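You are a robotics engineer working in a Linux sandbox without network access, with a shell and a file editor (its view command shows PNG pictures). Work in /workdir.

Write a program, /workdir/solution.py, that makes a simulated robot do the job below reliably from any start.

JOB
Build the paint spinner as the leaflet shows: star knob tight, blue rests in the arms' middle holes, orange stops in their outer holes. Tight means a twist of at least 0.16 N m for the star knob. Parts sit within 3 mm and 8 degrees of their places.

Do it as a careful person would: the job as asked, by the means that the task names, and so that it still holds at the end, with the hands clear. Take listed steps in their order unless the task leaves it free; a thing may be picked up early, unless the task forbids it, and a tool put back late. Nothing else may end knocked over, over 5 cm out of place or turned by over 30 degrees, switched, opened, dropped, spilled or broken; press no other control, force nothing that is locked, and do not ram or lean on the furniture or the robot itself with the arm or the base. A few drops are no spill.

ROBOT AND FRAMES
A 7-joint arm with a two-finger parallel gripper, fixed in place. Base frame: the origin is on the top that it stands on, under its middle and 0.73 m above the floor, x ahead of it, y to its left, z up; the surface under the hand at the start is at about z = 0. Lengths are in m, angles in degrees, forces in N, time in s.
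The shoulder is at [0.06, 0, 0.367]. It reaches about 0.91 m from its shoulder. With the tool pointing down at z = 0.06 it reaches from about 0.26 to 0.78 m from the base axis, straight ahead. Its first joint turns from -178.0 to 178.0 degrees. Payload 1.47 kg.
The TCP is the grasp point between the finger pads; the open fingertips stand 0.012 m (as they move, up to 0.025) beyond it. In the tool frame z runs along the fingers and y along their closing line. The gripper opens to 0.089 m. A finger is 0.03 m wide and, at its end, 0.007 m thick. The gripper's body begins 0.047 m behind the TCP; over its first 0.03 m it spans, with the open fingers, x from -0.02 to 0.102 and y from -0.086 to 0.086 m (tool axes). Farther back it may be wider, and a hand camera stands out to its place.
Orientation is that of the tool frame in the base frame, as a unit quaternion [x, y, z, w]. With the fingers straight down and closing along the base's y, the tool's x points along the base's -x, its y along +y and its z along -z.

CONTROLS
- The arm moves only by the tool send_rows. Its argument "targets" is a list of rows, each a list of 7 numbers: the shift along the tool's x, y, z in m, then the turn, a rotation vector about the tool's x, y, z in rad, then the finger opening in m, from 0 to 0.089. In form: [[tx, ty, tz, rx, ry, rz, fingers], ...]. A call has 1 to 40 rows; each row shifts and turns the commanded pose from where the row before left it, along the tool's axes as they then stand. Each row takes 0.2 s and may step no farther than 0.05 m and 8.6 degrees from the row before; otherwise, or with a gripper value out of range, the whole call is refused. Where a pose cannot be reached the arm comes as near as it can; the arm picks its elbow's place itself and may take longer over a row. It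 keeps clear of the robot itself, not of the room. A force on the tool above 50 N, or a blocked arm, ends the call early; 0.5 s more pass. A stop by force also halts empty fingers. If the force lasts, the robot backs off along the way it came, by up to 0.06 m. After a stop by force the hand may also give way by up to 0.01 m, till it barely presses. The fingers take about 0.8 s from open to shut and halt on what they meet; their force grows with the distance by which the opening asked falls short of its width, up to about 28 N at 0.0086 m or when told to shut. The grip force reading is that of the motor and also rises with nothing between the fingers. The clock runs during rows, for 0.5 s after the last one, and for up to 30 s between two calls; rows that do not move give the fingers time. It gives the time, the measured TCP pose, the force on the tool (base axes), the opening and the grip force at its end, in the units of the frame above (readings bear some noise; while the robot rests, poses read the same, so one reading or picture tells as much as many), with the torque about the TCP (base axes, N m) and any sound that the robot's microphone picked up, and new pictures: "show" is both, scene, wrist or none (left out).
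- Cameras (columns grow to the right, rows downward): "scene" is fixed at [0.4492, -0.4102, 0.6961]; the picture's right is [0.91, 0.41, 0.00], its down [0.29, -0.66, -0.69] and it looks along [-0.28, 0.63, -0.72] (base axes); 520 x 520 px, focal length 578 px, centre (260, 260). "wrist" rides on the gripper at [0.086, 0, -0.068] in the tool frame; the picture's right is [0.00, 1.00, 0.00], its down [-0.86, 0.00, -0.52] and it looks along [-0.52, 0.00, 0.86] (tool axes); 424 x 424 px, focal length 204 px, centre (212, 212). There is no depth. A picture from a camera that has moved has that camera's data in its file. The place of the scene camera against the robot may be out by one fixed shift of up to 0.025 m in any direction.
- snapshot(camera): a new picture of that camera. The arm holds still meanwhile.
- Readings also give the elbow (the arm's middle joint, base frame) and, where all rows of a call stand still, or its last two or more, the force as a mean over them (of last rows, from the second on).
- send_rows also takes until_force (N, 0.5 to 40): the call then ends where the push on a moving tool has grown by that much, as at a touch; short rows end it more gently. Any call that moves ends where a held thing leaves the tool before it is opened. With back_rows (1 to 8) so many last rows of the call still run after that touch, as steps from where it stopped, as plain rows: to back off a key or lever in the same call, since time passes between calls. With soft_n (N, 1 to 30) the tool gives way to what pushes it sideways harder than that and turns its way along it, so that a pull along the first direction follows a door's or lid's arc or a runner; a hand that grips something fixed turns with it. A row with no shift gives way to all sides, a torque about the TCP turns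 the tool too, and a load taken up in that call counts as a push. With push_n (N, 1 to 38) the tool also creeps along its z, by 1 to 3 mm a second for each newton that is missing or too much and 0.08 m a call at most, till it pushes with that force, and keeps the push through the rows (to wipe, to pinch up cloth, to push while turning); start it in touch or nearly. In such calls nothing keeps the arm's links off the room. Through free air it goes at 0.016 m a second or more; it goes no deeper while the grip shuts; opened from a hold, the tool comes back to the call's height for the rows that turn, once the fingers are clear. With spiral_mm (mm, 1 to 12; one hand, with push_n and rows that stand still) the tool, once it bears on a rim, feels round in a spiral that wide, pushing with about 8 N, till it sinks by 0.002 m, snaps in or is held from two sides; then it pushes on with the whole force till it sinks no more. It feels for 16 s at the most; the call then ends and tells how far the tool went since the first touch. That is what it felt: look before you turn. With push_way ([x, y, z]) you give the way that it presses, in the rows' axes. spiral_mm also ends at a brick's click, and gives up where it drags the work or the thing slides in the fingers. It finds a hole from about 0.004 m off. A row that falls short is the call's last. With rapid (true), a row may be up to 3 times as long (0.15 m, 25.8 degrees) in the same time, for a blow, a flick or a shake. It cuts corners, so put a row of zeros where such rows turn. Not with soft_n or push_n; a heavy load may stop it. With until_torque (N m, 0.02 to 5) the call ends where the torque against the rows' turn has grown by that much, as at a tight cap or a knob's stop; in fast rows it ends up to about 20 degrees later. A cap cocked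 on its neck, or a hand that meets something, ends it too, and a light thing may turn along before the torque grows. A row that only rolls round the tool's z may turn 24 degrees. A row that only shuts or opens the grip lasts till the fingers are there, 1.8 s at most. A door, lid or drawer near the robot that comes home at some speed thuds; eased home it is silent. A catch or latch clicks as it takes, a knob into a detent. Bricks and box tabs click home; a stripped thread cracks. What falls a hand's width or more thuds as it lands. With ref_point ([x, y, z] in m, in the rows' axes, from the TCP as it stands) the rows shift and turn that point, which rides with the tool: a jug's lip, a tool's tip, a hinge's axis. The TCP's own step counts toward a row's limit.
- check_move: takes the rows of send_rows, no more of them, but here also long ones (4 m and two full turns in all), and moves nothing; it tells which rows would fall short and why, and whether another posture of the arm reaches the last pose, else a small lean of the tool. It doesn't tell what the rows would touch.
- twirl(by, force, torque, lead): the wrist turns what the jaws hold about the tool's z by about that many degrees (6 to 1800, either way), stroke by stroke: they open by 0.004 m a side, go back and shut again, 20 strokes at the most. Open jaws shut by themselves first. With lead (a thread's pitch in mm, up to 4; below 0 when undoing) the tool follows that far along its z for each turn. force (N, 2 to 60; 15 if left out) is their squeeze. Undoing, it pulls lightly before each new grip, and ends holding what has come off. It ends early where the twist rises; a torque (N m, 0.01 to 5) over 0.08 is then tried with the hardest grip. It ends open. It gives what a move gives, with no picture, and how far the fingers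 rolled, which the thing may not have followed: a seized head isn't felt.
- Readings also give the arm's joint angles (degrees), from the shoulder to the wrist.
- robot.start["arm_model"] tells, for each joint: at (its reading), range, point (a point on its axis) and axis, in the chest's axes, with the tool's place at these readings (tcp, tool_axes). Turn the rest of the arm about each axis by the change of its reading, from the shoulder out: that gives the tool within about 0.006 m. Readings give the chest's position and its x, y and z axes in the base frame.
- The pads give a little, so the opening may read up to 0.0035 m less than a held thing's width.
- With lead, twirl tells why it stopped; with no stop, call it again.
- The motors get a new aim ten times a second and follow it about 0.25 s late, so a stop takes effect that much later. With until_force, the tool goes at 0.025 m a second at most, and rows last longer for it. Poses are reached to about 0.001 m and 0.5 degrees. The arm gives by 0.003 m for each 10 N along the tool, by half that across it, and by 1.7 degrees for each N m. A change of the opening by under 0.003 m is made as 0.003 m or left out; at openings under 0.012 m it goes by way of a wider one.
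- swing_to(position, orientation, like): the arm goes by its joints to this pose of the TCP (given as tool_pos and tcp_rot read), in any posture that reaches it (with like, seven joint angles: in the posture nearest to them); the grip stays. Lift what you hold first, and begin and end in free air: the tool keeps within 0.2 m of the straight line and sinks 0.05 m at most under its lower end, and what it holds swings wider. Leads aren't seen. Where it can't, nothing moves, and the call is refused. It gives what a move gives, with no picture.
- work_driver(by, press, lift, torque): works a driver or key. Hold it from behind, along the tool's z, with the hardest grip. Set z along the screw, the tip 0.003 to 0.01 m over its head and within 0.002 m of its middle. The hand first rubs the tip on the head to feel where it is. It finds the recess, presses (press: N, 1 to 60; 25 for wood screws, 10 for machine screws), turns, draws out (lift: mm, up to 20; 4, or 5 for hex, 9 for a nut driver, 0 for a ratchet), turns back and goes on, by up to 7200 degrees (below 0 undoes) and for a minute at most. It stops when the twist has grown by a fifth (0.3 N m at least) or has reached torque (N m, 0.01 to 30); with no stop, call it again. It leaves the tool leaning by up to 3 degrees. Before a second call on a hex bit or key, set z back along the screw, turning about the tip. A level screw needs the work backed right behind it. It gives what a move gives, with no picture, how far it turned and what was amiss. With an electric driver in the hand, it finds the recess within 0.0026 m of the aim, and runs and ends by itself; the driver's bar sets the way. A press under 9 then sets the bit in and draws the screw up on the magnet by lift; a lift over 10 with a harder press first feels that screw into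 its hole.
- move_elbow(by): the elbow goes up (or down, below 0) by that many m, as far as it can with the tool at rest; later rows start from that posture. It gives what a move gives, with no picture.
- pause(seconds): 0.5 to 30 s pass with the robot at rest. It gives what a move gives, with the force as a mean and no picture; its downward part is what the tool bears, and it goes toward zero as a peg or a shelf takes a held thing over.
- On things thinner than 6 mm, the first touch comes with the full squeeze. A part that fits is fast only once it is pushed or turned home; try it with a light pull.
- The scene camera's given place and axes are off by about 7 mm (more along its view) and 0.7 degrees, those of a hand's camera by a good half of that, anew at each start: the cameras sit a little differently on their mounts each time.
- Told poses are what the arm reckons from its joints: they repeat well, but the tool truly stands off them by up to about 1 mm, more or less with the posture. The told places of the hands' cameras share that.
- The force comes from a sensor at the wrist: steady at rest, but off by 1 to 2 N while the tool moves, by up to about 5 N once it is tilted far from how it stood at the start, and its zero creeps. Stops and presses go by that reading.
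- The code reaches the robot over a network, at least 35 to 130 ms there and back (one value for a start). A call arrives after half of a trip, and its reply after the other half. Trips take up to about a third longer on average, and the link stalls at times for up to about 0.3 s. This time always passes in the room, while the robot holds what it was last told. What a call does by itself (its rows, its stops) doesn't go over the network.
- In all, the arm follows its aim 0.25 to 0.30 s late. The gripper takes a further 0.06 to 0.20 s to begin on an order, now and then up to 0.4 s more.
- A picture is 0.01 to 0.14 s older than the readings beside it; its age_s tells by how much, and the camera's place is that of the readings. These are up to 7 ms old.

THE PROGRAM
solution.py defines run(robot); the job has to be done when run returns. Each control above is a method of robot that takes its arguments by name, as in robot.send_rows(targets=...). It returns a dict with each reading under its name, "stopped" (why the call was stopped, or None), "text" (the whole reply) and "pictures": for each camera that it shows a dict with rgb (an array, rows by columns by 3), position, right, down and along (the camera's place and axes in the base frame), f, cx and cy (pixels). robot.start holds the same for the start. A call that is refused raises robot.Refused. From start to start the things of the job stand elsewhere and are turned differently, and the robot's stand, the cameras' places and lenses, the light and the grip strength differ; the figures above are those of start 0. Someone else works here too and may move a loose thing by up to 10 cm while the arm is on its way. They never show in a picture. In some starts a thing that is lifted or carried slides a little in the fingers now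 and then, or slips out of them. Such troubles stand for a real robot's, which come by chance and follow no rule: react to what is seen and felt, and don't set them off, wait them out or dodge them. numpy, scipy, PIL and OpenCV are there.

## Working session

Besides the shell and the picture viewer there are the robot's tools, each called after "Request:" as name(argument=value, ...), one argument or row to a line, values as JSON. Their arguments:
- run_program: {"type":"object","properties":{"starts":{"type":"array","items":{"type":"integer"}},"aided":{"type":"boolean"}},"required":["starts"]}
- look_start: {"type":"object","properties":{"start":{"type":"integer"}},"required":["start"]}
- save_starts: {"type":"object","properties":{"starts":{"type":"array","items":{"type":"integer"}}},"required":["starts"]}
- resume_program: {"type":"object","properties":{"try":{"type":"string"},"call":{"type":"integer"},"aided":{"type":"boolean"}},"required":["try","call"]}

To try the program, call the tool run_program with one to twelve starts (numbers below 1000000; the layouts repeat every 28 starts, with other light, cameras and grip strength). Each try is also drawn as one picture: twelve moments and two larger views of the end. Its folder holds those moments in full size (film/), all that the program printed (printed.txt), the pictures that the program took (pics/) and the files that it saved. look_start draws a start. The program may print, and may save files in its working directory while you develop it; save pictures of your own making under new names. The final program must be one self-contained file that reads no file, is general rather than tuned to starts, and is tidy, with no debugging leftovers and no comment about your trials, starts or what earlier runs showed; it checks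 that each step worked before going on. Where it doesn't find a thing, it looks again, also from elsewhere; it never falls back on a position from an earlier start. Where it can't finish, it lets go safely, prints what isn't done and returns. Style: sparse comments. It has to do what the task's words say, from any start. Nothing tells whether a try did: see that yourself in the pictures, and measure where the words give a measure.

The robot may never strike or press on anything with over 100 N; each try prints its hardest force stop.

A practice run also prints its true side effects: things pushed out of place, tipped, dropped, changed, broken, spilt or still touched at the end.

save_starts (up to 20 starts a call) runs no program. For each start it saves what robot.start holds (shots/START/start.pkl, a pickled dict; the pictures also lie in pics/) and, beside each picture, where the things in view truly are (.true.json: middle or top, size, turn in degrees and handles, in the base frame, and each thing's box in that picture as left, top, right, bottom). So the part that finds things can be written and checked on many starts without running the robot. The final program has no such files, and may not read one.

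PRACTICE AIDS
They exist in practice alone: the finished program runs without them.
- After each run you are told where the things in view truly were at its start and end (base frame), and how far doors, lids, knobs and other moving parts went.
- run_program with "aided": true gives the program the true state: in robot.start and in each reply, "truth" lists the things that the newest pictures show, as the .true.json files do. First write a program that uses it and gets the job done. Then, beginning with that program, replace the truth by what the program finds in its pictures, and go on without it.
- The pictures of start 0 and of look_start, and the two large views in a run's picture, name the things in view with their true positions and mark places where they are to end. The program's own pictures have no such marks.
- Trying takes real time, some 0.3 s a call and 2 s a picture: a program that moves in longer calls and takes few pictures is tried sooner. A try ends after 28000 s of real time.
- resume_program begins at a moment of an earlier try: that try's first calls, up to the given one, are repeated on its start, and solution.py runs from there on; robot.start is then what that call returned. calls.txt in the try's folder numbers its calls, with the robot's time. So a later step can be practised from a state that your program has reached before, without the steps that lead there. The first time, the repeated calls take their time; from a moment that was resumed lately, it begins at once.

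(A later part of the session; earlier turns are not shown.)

```bash
cd /workdir; cat src/h_build.py | sed -n 330,680p
```

```text
            if i is None:
                break
            self.retreat = None
            if not self.arm.feel(access.above(i), 0.005, 5):
                view = self.view()
                self.measure_grip(view)
                if self.follow_spinner([view], 0.0015):
                    tool = self.seats(self.held.shape)[0][i[0]] @ inverse(self.grip)
                    if self.arm.miss(shifted(tool, Z * access.rise)) < 0.009:
                        return i[0]
                    continue
            self.arm.go(shifted(self.arm.T, Z * 0.04))
            self.measure_spinner()
        raise Trouble(f"no way to bring the {self.held.shape.name} to its seat")

    def height_over(self, seat):
        return (self.arm.T @ self.grip)[2, 3] - seat[2, 3]

    def lower(self, seat, offset):
        """Lowers the held part onto a seat; tells whether it got there."""
        shape, arm = self.held.shape, self.arm
        tool, entry = shifted(seat, offset) @ inverse(self.grip), entry_of(shape) - SEAT[shape]
        self.retreat = shifted(tool, Z * (entry + 0.025))
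        above = shifted(tool, Z * (entry + (0.007 if shape in PEG_HOLE else 0.004)))
        if arm.feel(above, 0.004, 4):
            return False
        arm.settle(above, 0.0003)
        if shape is KNOB:
            if arm.feel(tool, 0.001, 3) and entry - 0.003 < self.height_over(seat) < entry + 0.002:
                arm.send([[0, 0, 0, 0, 0, 0, arm.order]] * 5, push_n=8, spiral_mm=2, push_way=(-arm.T[2, :3]).tolist())
            return 0.003 < self.height_over(seat) < entry - 0.003
        if shape in PEG_HOLE:
            return self.sink_peg(seat, tool)
        touched = arm.feel(shifted(tool, Z * (entry - 0.016)), 0.0015, 3)
        if touched and self.height_over(seat) > entry - 0.005:
            return False
        for turn in rad([0, 0, 2, -4, 6, -8, 10, -12]):
            if touched:
                arm.robot.pause(seconds=0.5)
                give = np.clip(np.array(arm.reply["contact_force"]) * (1, 1, 0) * 2e-4, -0.001, 0.001)
                about = pose(seat[:3, 3], Z * turn * (shape is ARM)) @ pose(-seat[:3, 3])
                arm.line(shifted(about @ arm.T, give + Z * 0.002))
            touched = arm.feel(shifted(arm.T, -Z * max(0, self.height_over(seat) - 0.004)), 0.003, 4) \
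                or arm.feel(shifted(arm.T, -Z * (self.height_over(seat) + 0.001)), 0.0015, 3)
            if self.height_over(seat) < 0.003:
                return True
        return False

    def sink_peg(self, seat, tool):
        """A pin that only catches on its hole's wall or edge goes on when pushed again; one beside it does not."""
        for force in (2.5, 2.5, 7, 2.5):
            self.arm.feel(shifted(tool, -Z * 0.001), 0.0015, force)
            if self.height_over(seat) < 0.0025:
                return True
        return False

    def tighten(self):
        for _ in range(6):
            stopped = self.arm.twirl(720, torque=0.25)
            if stopped and "no room" not in stopped:
                return "rose to the torque" in stopped
        return False

    def unscrew(self):
        self.tight = False
        for _ in range(6):
            if "come off" in self.arm.twirl(-720, force=28):
                return self.arm.fingers(0)
        raise Trouble("the star knob does not come off")

    def find_on_seat(self, thing, seat, views, turns=(0,)):
        """Measures how far a part's underside is above its place; None if the part is not there at all."""
        shape, blockers = thing.shape, self.blockers(thing)
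        rises = np.arange(0, entry_of(shape) - SEAT[shape] + 0.003, 0.0045 if shape is ARM else 0.003)
        rise, turn = grid(rises, rad(range(0, 60, 12) if shape is KNOB else turns))
        starts = nudged(shape, seat, np.outer(rise, np.eye(6)[2]) + np.outer(turn, np.eye(6)[5]))
        belief = stiffness((0.0008, 0.0008, 0.0015), (0.02, 0.02, 0.1))
        poses = refine(shape, starts, views, blockers, belief, (4, 3, 2, 2))
        scores, merits = judge(shape, poses, views, blockers)
        best = np.argmax(np.where(merits > merits.max() - 40, scores - 0.05 * (rise > 0), -1))
        if scores[best] <= 0.28:
            return None
        rivals = refine(shape, upturned(shape, poses[best]), views, blockers, belief, (3, 2, 2))
        gains = judge(shape, rivals, views, blockers)[1] - merits[best]
        upside_down = shape is not BEARING and gains.max() > 8 + 0.05 * abs(merits[best])
        thing.T = rivals[gains.argmax()] if upside_down else poses[best]
        return thing.T[2, 3] - seat[2, 3]

    def seat_of(self, thing, base):
        """Where a part that was let go over its base belongs, as the base now stands."""
        shape = thing.shape
        if shape in PEG_HOLE:
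            return min(holes_in(base, shape), key=lambda T: norm(T[:3, 3] - thing.middle))
        T = levelled(shape, thing.T)
        return shifted(T, self.foot.T[:3, 3] + Z * SEAT[shape] + shape.middle - carry(T, shape.middle[None])[0])

    def sits(self, thing, base, views):
        height = self.find_on_seat(thing, self.seat_of(thing, base), views)
        return height is not None and abs(height) < SEATED

    def mount_part(self, thing):
        shape = thing.shape
        self.fetch(thing)
        for along, across in ((0, 0), (0, 0), (1, 0), (-1, 0), (0, 1), (0, -1)):
            i = self.hover()
            seats, bases, _ = self.seats(shape)
            side = unit(self.arm.T[:3, 1] * (1, 1, 0))
            if self.lower(seats[i], 0.0018 * (along * np.cross(side, Z) + across * side)):
                break
            self.back_off()
        else:
            raise Trouble(f"the {shape.name} does not go in")
        if shape is KNOB:
            self.tight = self.tighten()
        self.release(entry_of(shape) + 0.02 - SEAT[shape])
        if shape is KNOB and not self.tight:
            raise Moved("the star knob does not come tight")
        views = [self.view()] if shape in PEG_HOLE else []
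        if not (views and self.follow_spinner(views, 0.0015) and self.sits(thing, bases[i], views)):
            if not self.sits(thing, bases[i], self.measure_spinner(thing)):
                raise Moved(f"the {shape.name} does not sit in its place")
        thing.base = bases[i]

    def spinner_gaps(self, frames):
        """The room that the finished spinner, and the hand over it, would have in each pose."""
        spoke = np.r_[balls((0.03, 0, 0.066), (0.112, 0, 0.066), 0.017, 5),
                      [[0.11, 0, 0.105, 0.02], [0.1, 0, 0.15, 0.03]]]
        ring = carry_balls(SPINS[::2], np.array([[0.09, 0, 0.19, 0.03]])).reshape(-1, 4)
        outline = np.r_[carry_balls(SPINS[::6], spoke).reshape(-1, 4), ring]
        return clearance(carry_balls(frames, outline), STAND + self.leaflet + self.cloths, 0.04)

    def sites(self, part):
        """Shifts of the foot, each with its best turn of the cross, best first."""
        here, rotor = self.foot.T[:3, 3] * (1, 1, 0), self.mounted(ARM) or self.mounted(HUB)
        lengths = np.r_[np.arange(0.016, 0.05, 0.0075), np.arange(0.06, 0.17, 0.015)]
        far, way = np.c_[[0, 0], grid(lengths, rad(np.arange(0, 360, 15)))]
        shifts = far[:, None] * heading(way)
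        loose = [thing for thing in self.things if thing is not self.foot and not thing.base]
        path = np.array([balls(here + Z * 0.005, here + shift + Z * 0.005, FOOT.radius, 6) for shift in shifts])
        obstacles = solids_of(loose) + self.cloths + self.leaflet + STAND[1:2]
        gaps = np.array([clearance(path, [solid]) for solid in obstacles])
        squeeze = (np.minimum(0.008, gaps[:, :1]) - gaps).max(0)
        effort = 4 + 20 * far + 300 * np.maximum(squeeze, 0) + 6 * (norm(here + shifts - self.foot.home[:3, 3]) > 0.048)
        effort = np.where(squeeze > 0.006, np.inf, effort * (far > 0))

        turns = np.outer((1, -1), rad(np.arange(0, 46, 5)))
        yaws = turns + (bearing_of(rotor[0].T[:3, 0]) if rotor else 0)
        frames = pose((here + shifts)[:, None, None], yaws[..., None] * Z)
        gaps = self.spinner_gaps(frames.reshape(-1, 4, 4)).reshape(frames.shape[:3])
        cost = 40 * ramp(gaps, 0.004, -0.02) + 9 * ramp(gaps, 0.018, 0.002) ** 2 + ramp(gaps, 0.04, 0)
        cost += effort[:, None, None] + 3 * bool(rotor) * (turns != 0)
        if self.mounted(ARM):
            cost[np.minimum.accumulate(gaps, -1) < np.minimum(gaps[..., :1], 0) - 0.002] = np.inf
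        tips = carry(frames, HOLES[2] * SPINS[::6, :3, 0])
        reach = norm(tips - SHOULDER)
        cost += 8 * ramp(reach.min(-1), 0.24, 0.1) ** 2 + 10 * ramp(reach.max(-1), 0.68, 0.78)
        for thing in loose:
            if thing.sure and thing.shape in (KNOB, REST, STOP):
                cost += 4 * ramp(norm((tips - thing.middle)[..., :2]).min(-1), 0.07, 0.02) ** 2
        rides = norm((part.middle - here)[:2]) < FOOT.radius
        on_cross = carry(inverse(frames[:1] if rides else frames), part.middle[None])[..., 0, :2]
        aside, along = np.abs(on_cross).min(-1), np.abs(on_cross).max(-1)
        cost += 50 * part.cornered * ramp(np.hypot(aside, np.maximum(along - ARM_REACH, 0)), 0.11, 0)
        options = [(row.min(), shift, turns.flat[row.argmin()]) for shift, row in zip(shifts, cost)]
        options.append((cost[0, 0, 0], shifts[0], 0))
        return [option[1:] for option in sorted(options, key=lambda option: option[0])]

    def make_room(self, part):
        """Slides the foot and turns the rotor if the arms, or the hand at a part, would lack room."""
        self.foot.tries += 1
        for attempt in range(5 * bool(self.foot.tries % 3)):
            for shift, turn in self.sites(part):
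                if not shift.any() and not (turn and self.mounted(HUB)):
                    self.cross, self.foot.tries = turn, 0
                    return
                if not attempt or (self.slide_foot(shift) if shift.any() else self.turn_rotor(turn)):
                    break
            self.measure_spinner()

    def take_hold(self, thing, width, grips, costs, riders, change, rise):
        """Grasps a piece of the spinner, if a grip has room both before and after a change of its pose."""
        solids = self.room(self.foot, *self.mounted())
        ends = [Access(width, (T @ thing.T)[None], grips, solids + [solid.moved(T) for solid in riders], rise)
                for T in (np.eye(4), change)]
        return cheapest(costs, *ends) is not None and bool(self.grasp(thing, ends[0], lambda: cheapest(costs, *ends)))

    def slide_foot(self, shift):
        """Drags the foot by its spindle; tells whether there was a grip for that."""
        foot = self.foot
        top = max([0.04] + [SEAT[thing.shape] + thing.shape.height for thing in self.mounted(BEARING, HUB, ARM)])
        width, band = 0.012 if top < 0.06 else 0.009, (top, STUD_TOP)
        if self.mounted(KNOB):
            width, band = WIDTH[KNOB], (0.086, 0.095)
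        azimuths = bearing_of(shift) + rad([45, 90, 135, -45, -90, -135])
        grips, costs = round_holds(width, band, (band[0] + 0.008, band[1] - 0.005), azimuths)
        costs, grips = costs + 3 * np.abs(grips[:, 0, :3] @ unit(shift)), grips @ pose(-foot.T[:3, 3]) @ foot.T
        riders, rise = solids_of(self.mounted(), *self.mounted(KNOB)) + foot.solids[:2], STUD_TOP + 0.02 - band[0]
        if not self.take_hold(foot, width, grips, costs, riders, pose(shift), rise):
            return False
        start = self.arm.T
        bearing_weight = {"push_n": 13, "push_way": start[2, :3].tolist()}
        self.arm.send([[0, 0, 0, 0, 0, 0, 0]] * 4, **bearing_weight)
        self.arm.feel(shifted(self.arm.T, shift), 0.002, 35, **bearing_weight)
        self.arm.fingers(width + 0.018)
        self.move(foot, shifted(foot.T, (self.arm.T - start)[:3, 3] * (1, 1, 0)))
        self.leave(rise)
        return True

    def turn_rotor(self, angle):
        """Turns the rotor by an arm or by the hub; tells whether there was a grip for that."""
        hub, centre = self.mounted(HUB)[0], self.foot.T[:3, 3]
        arc = pose(centre, np.outer(np.linspace(0, angle, 9)[1:], Z)) @ pose(-centre)
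        for thing in (self.mounted(ARM) or [hub])[::-1]:
            grips, costs = holds_on(thing.shape)
            grips = np.concatenate([grips @ turn for turn in alike(thing.shape, np.eye(4))])
            riders = solids_of([self.foot, *self.mounted()], thing)
            if self.take_hold(thing, WIDTH[thing.shape], grips, np.resize(costs, len(grips)), riders, arc[-1], 0.05):
                start = self.arm.T
                self.arm.send(self.arm.rows_through(arc @ start), until_force=12)
                self.arm.fingers(WIDTH[thing.shape] + 0.008)
                self.move(hub, pose(centre, Z * turn_of(self.arm.T @ inverse(start))[2]) @ pose(-centre) @ hub.T)
                self.leave(0.05)
                return True
        return False

    def back_off(self):
        """Leaves a tight place the way that the hand came."""
        if self.retreat is not None:
            self.leave(max(0, self.retreat[2, 3] - self.arm.T[2, 3]))

    def recover(self):
        """Ends with the hand empty and in free air."""
        self.back_off()
        self.arm.note(self.robot.pause(seconds=1))
        if self.holding():
            self.put_down(self.resting_places(self.held))

    def next_part(self, shape):
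        loose = [thing for thing in self.all(shape) if not thing.base]
        if not loose:
            raise Moved(f"no loose {shape.name} is to be seen")

        def rank(thing):
            wrong_way = shape is ARM and (thing.T[2, 2] < 0) != self.notch_down()
            return (thing.tries + 2.5 * wrong_way + 0.5 * (not thing.sure) - 6 * self.on_spinner(thing),
                    round(thing.T[2, 2], 1), -norm(thing.middle - self.foot.middle))

        return min(loose, key=rank)

    def inspect(self):
        """Looks the spinner over from all sides to see what is on it."""
        views = self.measure_spinner()
        views += self.look_round(self.foot, 2, 0.24, views)
        self.follow_spinner(views, 0.0015)
        if self.mounted(KNOB):
            self.count_pegs(views)
        else:
            self.check_spindle(views)

    def count_pegs(self, views):
        for shape, arm in itertools.product(PEG_HOLE, self.mounted(ARM)):
            for T in holes_in(arm, shape):
                peg = Thing(shape, T)
                there = [thing for thing in self.all(shape) if norm(thing.middle - peg.middle) < 0.016]
                self.things = [thing for thing in self.things if thing not in there]
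                height = self.find_on_seat(peg, T, views)
                if height is not None and (there or abs(height) < SEATED):
                    peg.base, there = arm if abs(height) < SEATED else None, [peg]
                elif self.bears_out(peg, T, views, 0.25) is not None:
                    there = [thing for thing in there if not thing.base]
                self.things += there

    def check_spindle(self, views):
        """Sees whether the part that is due has got onto the spindle, and whether it sits."""
        shape = self.due()
        seats, bases, _ = self.seats(shape)
        part = Thing(shape, seats[0])
        self.things = [thing for thing in self.things
                       if thing.base or thing.shape is not shape or norm((thing.middle - part.middle)[:2]) > 0.012]
        turns = {HUB: range(0, 90, 15), ARM: range(-60, 61, 6) if self.mounted(ARM) else range(0, 180, 6)}
        height = self.find_on_seat(part, part.T, views, turns.get(shape, [0]))
        if height is not None:
            part.base = bases[0] if abs(height) < SEATED and (shape is not KNOB or self.tight) else None
            self.things.append(part)

    def take_stock(self):
        """Looks the table over, and finds all that is not where it was known to be."""
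        if not self.surveys:
            self.arm.line(shifted(self.arm.T, Z * max(0, 0.37 - self.arm.T[2, 3])))
        views = self.survey()
        if self.calibrated:
            self.forget_moved(views)
            self.inspect()
        else:
            self.learn_room(views)
        self.find_things(STOCK, views)
        self.stocked = True

    def step(self):
        """Does the next thing that is due; tells whether the job is done."""
        if not self.stocked:
            self.take_stock()
        shape = self.due()
        if shape is None:
            self.inspect()
            return self.due() is None
        thing = self.next_part(shape)
        if thing.cornered or not (shape is KNOB or self.on_spinner(thing)):
            self.make_room(thing)
        thing.tries += 1
        self.mount_part(thing)
        return False

    def build(self):
        troubles = 0
        while troubles < 30:
            try:
                if self.held or self.retreat is not None:
                    self.recover()
                if self.step():
                    break
            except (Trouble, self.robot.Refused) as trouble:
                print(f"Trying again: {trouble}")
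                self.stocked &= not isinstance(trouble, Moved)
                troubles += 1
        self.finish()

    def finish(self):
        try:
            self.recover()
        except (Trouble, self.robot.Refused):
            self.arm.feel(shifted(self.arm.T, -Z * self.arm.T[2, 3]), 0.003, 3)
            self.arm.fingers(self.arm.opening + 0.01)
        self.arm.line(shifted(self.arm.T, Z * max(0, 0.25 - self.arm.T[2, 3])))
        missing = [f"{STOCK[shape] - len(self.mounted(shape))} {shape.name}" for shape in ORDER
                   if len(self.mounted(shape)) < STOCK[shape]]
        print(f"Not mounted: {', '.join(missing)}." if missing else "The paint spinner is built.")


def run(robot):
    Builder(robot).build()
```

```bash
cd /workdir; cat src/f_bench.py; cat dev/audit.py
```

```text
# ---------------------------------------------------------------- keeping track of the table

STOCK = {FOOT: 1, PARTS_BOARD: 1, PEG_BOARD: 1, ARM: 2, HUB: 1, REST: 4, STOP: 4, KNOB: 1, BEARING: 1}
UNSEEN = [box((-2, -2, 0), (2, 2, 0.275))]  # the room that is kept for things not yet found
SMALL_THINGS = box((-2, -2, 0), (2, 2, 0.05))


class Bench:
    """What is known of the things on the table, and the looking that keeps it true."""

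    def __init__(self, robot):
        self.robot, self.arm = robot, Arm(robot, self.room)
        self.lens, self.mount, self.balance = robot.start["pictures"]["wrist"], CAMERA.copy(), None
        self.things, self.refuted, self.leaflet, self.cloths = [], [], UNSEEN, []
        self.held, self.grip = None, np.eye(4)
        self.surveys, self.calibrated = 0, False

    def room(self, *but):
        return self.leaflet + self.cloths + solids_of(self.things, self.held, *but)

    def blockers(self, *but):
        return STAND + self.leaflet + solids_of(self.things, *but)

    def all(self, shape):
        return [thing for thing in self.things if thing.shape is shape]

    def mounted(self, *shapes):
        return [thing for thing in self.things if thing.base and (thing.shape in shapes or not shapes)]

    @property
    def foot(self):
        if not self.all(FOOT):
            raise Moved("the foot is not to be seen")
        return self.all(FOOT)[0]

    def move(self, thing, T):
        """Notes a thing's new pose; what rides on it goes along."""
        for rider in self.things:
            if rider.base is thing:
                self.move(rider, T @ inverse(thing.T) @ rider.T)
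        thing.T = T

    def shoot(self):
        if self.held:
            self.held.T = self.arm.T @ self.grip
        return self.robot.snapshot(camera="wrist")["pictures"]["wrist"], self.arm.T, self.arm.opening

    def view(self):
        return View(*self.shoot(), self.mount, self.balance)

    def look_at(self, thing, earlier=(), distance=0.17):
        """A view of a thing from another side than the earlier ones; None if there is no place to look from."""
        target, axis = thing.middle, thing.T[:3, 2]
        probes = carry(thing.T, thing.shape.points[::len(thing.shape.points) // 24]) * (1, 1, 0) + Z * target[2] * 1.4
        turn, lean, u, v, far = grid(rad(np.arange(-160, 161, 40)), (0, -0.3, 0.35), (0, -0.45, 0.45), (-0.4, -0.05),
                                     (1, 1.3, 1.7))
        tools = pointing_down((0, 0, 0), bearing_of(target - SHOULDER) + turn, lean)
        cameras = tools @ self.mount
        rays = np.einsum("nij,nj->ni", cameras[:, :3, :3], unit(np.c_[u, v, np.ones_like(u)]))
        tools = shifted(tools, target - (distance * far)[:, None] * rays - cameras[:, :3, 3])
        slant = np.arccos(-rays[:, 2])
        cost = 3 * (far - 1) + np.abs(u) + 4 * np.abs(slant - rad(28))
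        for view in earlier:
            cost += 6 * np.maximum(0, rad(48) - np.arccos(np.clip(rays @ unit(target - view.camera[:3, 3]), -1, 1)))
        if abs(axis[2]) < 0.9:
            cost += 3 * np.abs(rays @ axis)
        hand = np.concatenate([finger_balls(self.arm.opening), hand_balls(self.arm.opening), self.arm.load])
        clear = np.flatnonzero(clearance(carry_balls(tools, hand), STAND + [TABLE] + self.room()) > 0.022)
        order = clear[np.argsort(cost[clear])][:160]
        q, reached = postures(tools[order])
        cost = cost[order] + strain(q) + 0.3 * norm(q - self.arm.q)
        cost[~reached | (self.arm.gaps(q) <= 0.02)] = np.inf
        best, blockers = np.argsort(cost)[:40], self.blockers(thing, self.held, *self.mounted())
        for i in best:
            sight = Sight(self.lens, tools[order[i]], self.arm.opening, self.mount)
            sight.hand += [solid.moved(sight.tool @ self.grip) for solid in self.held.shape.solids] if self.held else []
            cost[i] += 8 * (1 - sight.sees(probes, blockers).mean())
        for i in best[np.argsort(cost[best])][:6]:
            if np.isfinite(cost[i]) and self.arm.travel(q[i]):
                return self.view()
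        return None

    def look_round(self, thing, count, distance, earlier=()):
        views = []
        for _ in range(count):
            views += filter(None, [self.look_at(thing, [*earlier, *views], distance)])
        return views

    def survey(self):
        """Pictures of the whole table from above; each survey takes them from other places."""
        reach, lean, shift = ((0.39, 20, 0), (0.33, 5, 15), (0.48, 25, -12))[self.surveys % 3]
        self.surveys += 1
        azimuths, shots = rad(np.arange(-105, 106, 30) + shift), []
        for azimuth in azimuths[::-1] if self.arm.q[0] > 0 else azimuths:
            tool = pointing_down(SHOULDER + reach * heading(azimuth) + Z * 0.35, azimuth, rad(lean))
            q, reached = postures(tool[None])
            if reached[0] and self.arm.gaps(q)[0] > 0.03 and self.arm.travel(q[0]):
                if self.arm.order < OPEN:
                    self.arm.fingers(OPEN)
                shots.append(self.shoot())
        if not shots:
            raise Trouble("no place to look at the table from")
        if self.balance is None:
            self.balance = grey_balance([picture for picture, _, _ in shots])
        return [View(*shot, self.mount, self.balance) for shot in shots]

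    def learn_room(self, views):
        """Finds the leaflet and the large things, and with them how the camera sits."""
        while not (leaflet := find_leaflet(views, STAND)) and self.surveys % 3:
            views += self.survey()
        if leaflet or self.leaflet is UNSEEN:
            self.leaflet = leaflet or find_leaflet(views, STAND, 0)
        while not self.find_large_things(views) and self.surveys % 3:
            views += self.survey()
        self.learn_camera(views)

    def find_large_things(self, views):
        self.things = []
        self.find_things((*GROUNDED, ARM), views)
        return len(self.all(FOOT)) + len(self.all(ARM)) == STOCK[FOOT] + STOCK[ARM]

    def forget_moved(self, views):
        self.find_foot(Plan(views, STAND + self.leaflet))
        self.things = [thing for thing in self.things
                       if thing.base or thing is self.foot or not self.gone(thing, views)]

    def find_things(self, shapes, views):
        plan = Plan(views, STAND + self.leaflet)
        self.cloths = find_cloths(plan)
        for shape in shapes:
            missing = STOCK[shape] - len(self.all(shape))
            if missing > 0:
                self.things += discover(shape, plan, self.things, STAND + self.leaflet, missing, self.refuted)

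    def gone(self, thing, views):
        views, blockers = clearest(views, thing.middle, STAND + self.leaflet), self.blockers(thing)
        T = fit(thing.shape, thing.T, views, blockers, stiffness(0.001, 0.01))
        if thing.sure and self.showing(thing, thing.T, views)[1].sum() < 40:
            return False
        return norm(T[:3, 3] - thing.T[:3, 3]) > 0.003 or agreement(thing.shape, T, views, blockers) < 0.35

    def learn_camera(self, survey):
        """Finds how the camera truly sits on the hand, from close views of the arms and the foot."""
        calibrate(self.mount, self.things, survey, STAND + self.leaflet, (8, 8, 6, 5, 4, 4, 3, 3, 2, 2))
        self.cloths.append(SMALL_THINGS)
        views = []
        for thing, count in [(arm, 3) for arm in self.all(ARM)] + [(self.foot, 2)]:
            own = self.look_round(thing, count, 0.2, views[-1:])
            T, score = self.identify(thing, own) if own else (None, 0)
            thing.T, views = T if score > 0.35 else thing.T, views + own
        calibrate(self.mount, self.things, survey + views, STAND + self.leaflet, (4, 3, 3, 2, 2, 1.5, 1.5))
        self.leaflet, self.calibrated = find_leaflet(survey, STAND) or self.leaflet, True

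    def identify(self, thing, views):
        """The best pose and its agreement, searched round the place where a thing is thought to be."""
        found = []
        for offset in np.r_[[0 * Z], np.eye(3), -np.eye(3)] * 0.008:
            spot = pose(thing.middle + offset, Z * bearing_of(thing.T[:3, 0]))
            found.append(identify(thing.shape, spot, views, self.blockers(thing)))
            if found[-1][1] > 0.45:
                break
        return max(found, key=lambda entry: entry[1])

    def showing(self, thing, T, views):
        """For each view, the length of a thing's edges that it bears out, and the length that should show."""
        matches = [Match(thing.shape, T[None], view, self.blockers(thing), 2) for view in views]
        return np.array([match.totals(1)[:, 0] for match in matches]).T

    def bears_out(self, thing, T, views, least):
        """Whether each view that shows enough of a thing agrees with the pose; None if none shows enough."""
        borne, due = self.showing(thing, T, views)
        return bool(np.all((borne > least * due)[due > 25])) if due.max() > 25 else None

    def locate(self, thing):
        """Measures a loose thing's pose from close by, and its neighbours' with it."""
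        distance = 0.21 if thing.shape is ARM else 0.16
        views = self.look_round(thing, 1, distance)
        for enough in (0.5, 0.42, 0.34) if views else ():
            views += self.look_round(thing, 1, distance, views)
            T, score = self.identify(thing, views[-3:])
            if score > 0.3:
                thing.T = T
            if crowded(thing, self.mounted(thing.shape)):
                break
            plumb = abs(T[2, 2]) > 0.999
            if score > enough and self.bears_out(thing, T, views[-3:], 0.22) and (len(views) > 2 or plumb):
                thing.sure = True
                return self.check_neighbours(thing, views[-3:])
            if score < 0.2:
                break
        self.refute(thing)
        raise Moved(f"the {thing.shape.name} is not where it was")

    def refute(self, thing):
        self.things.remove(thing)
        self.refuted.append(thing)

    def check_neighbours(self, thing, views):
        """Fits the loose things round a thing anew; one that proves to be that very thing is struck off."""
        for other in [other for other in self.things if other not in (thing, self.foot) and not other.base]:
            if (other.shape is thing.shape or not other.sure) and crowded(other, [thing]):
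                self.things.remove(other)
            elif min(solid.distance(thing.middle) for solid in other.solids) < 0.09:
                belief = stiffness(0.002, (0.003, 0.003, 0.02) if other.shape in GROUNDED else 0.03)
                T = fit(other.shape, other.T, views, self.blockers(other), belief, (4, 3, 2))
                if self.bears_out(other, T, views, 0.25):
                    other.T = T

    def confirm(self, thing):
        """Checks with one more picture that a thing is still in its place."""
        view = self.view()
        belief = stiffness(0.0008, (0.004, 0.004, 0.01))
        T = fit(thing.shape, thing.T, [view], self.blockers(thing), belief)
        if self.bears_out(thing, T, [view], 0.2) is False or norm(T[:3, 3] - thing.T[:3, 3]) > 0.0025:
            raise Trouble(f"the {thing.shape.name} has shifted")
        self.move(thing, T)

    def find_foot(self, plan):
        for found in discover(FOOT, plan, [], STAND + self.leaflet, 1):
            self.move(self.foot, pose(found.T[:3, 3] - self.foot.T[:3, 3]) @ self.foot.T)
            self.follow_spinner(plan.views, 0.002)

    def follow_spinner(self, views, spread):
        """Fits the foot, and the rotor's turn and tilt, to fresh views; tells whether they bear it out."""
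        foot = self.foot
        start, belief = pose(foot.T[:3, 3] * (1, 1, 0)), stiffness((spread, spread, 0.0007), 1e-3)
        T = fit(FOOT, start, views, self.blockers(foot), belief, (5, 4, 3, 2, 2))
        if self.bears_out(foot, T, views[-1:], 0.15) is False:
            return False
        self.move(foot, pose(T[:3, 3] - foot.T[:3, 3]) @ foot.T)
        rotor = sorted(self.mounted(ARM) or self.mounted(HUB),
                       key=lambda thing: -self.showing(thing, thing.T, views)[1].sum())
        return all([self.follow_rotor(thing, views, thing is rotor[0]) for thing in rotor][:1])

    def follow_rotor(self, thing, views, leads):
        """Fits the hub or an arm on the spindle; the one that leads takes the whole rotor along."""
        shape, belief = thing.shape, stiffness(0.0006, (0.025, 0.025, 0.1))
        start = shifted(thing.T, self.foot.T[:3, 3] + Z * SEAT[shape] + shape.middle - thing.middle)
        poses = refine(shape, start[None], views, self.blockers(thing), belief, (6, 4, 3, 2, 2))
        scores = judge(shape, poses, views, self.blockers(thing))[0]
        if leads and scores[0] < (0.45 if shape is ARM else 1):
            blockers = self.blockers(thing, *self.mounted(ARM, REST, STOP))
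            span = 90 if len(self.mounted(ARM)) == 1 else 45
            turns = rad(np.arange(-span, span + 1, 3 if shape is ARM else 10))
            starts = nudged(shape, start, np.outer(turns, np.eye(6)[5]))
            turned = refine(shape, starts, views, blockers, belief, (6, 4, 3, 2, 2))
            turned_scores, turned_merits = judge(shape, turned, views, blockers)
            if turned_scores[turned_merits.argmax()] > scores[0] + 0.04:
                poses, scores = turned[[turned_merits.argmax()]], turned_scores[[turned_merits.argmax()]]
        if scores[0] < 0.25:  # a held arm all but hides the hub
            return shape is HUB or self.bears_out(thing, start, views, 0.25) is not False
        moving = self.mounted(HUB)[0] if leads else thing
        self.move(moving, poses[0] @ inverse(thing.T) @ moving.T)
        return True

    def measure_spinner(self, part=None):
        """Looks at the foot and what is on it from two sides; returns the views."""
        for distance in (0.2, 0.22, 0.3):
            views = self.look_round(part or self.foot, 2, distance)
            if not views:
                continue
            if self.follow_spinner(views, 0.003) and self.bears_out(self.foot, self.foot.T, views, 0.15):
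                return views
            centre = self.foot.T[:2, 3]
            self.find_foot(Plan(views[-1:], STAND + self.leaflet, centre - 0.25, centre + 0.25))
        raise Moved("the foot is not where it was")


import sys,re,glob,numpy as np
for f in sorted(glob.glob(f'runs/{sys.argv[1]}_start*/log.txt')):
    out=[]; held=None
    for l in open(f):
        n=re.match(r'\[(\d+)',l); n=n[1] if n else ''
        m=re.search(r'  grasp (.*?) tool',l)
        if m: held=m[1].split()[-1]
        m=re.search(r'  (identify|seat|in hand|confirm) (.*?)err \[(.*?)\] tilt (\d+)/(\d+)',l)
        if m:
            e=np.linalg.norm([float(x) for x in m[3].split()]); w=m[2].split(); sc=float(w[-1]) if w else 1
            dt=abs(int(m[4])-int(m[5])); 
            if 'bearing' in l or (held=='bearing' and m[1]!='identify'): dt=min(dt,180-dt)
            if (e>3.5 or dt>12) and sc>0.33 and not(m[1]=='seat' and 'arm' in l and e<3.5): out.append(f'{n} {m[1]} {" ".join(w)} e{e:.0f} t{m[4]}/{m[5]}')
        m=re.search(r'  lower False (\S+)',l)
        if m: out.append(f'{n} {held}:{m[1]}')
        if l.startswith('>>> Trying'): out.append('TA '+l[18:62].strip())
        if 'REFUSED' in l: out.append('REF')
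        m=re.search(r'stock (\{.+?\}) leaf',l)
        if m and m[1]!='{}': out.append(n+' stock '+m[1])
    if out: print(f.split('start')[1].split('/')[0],'|','; '.join(out))
```

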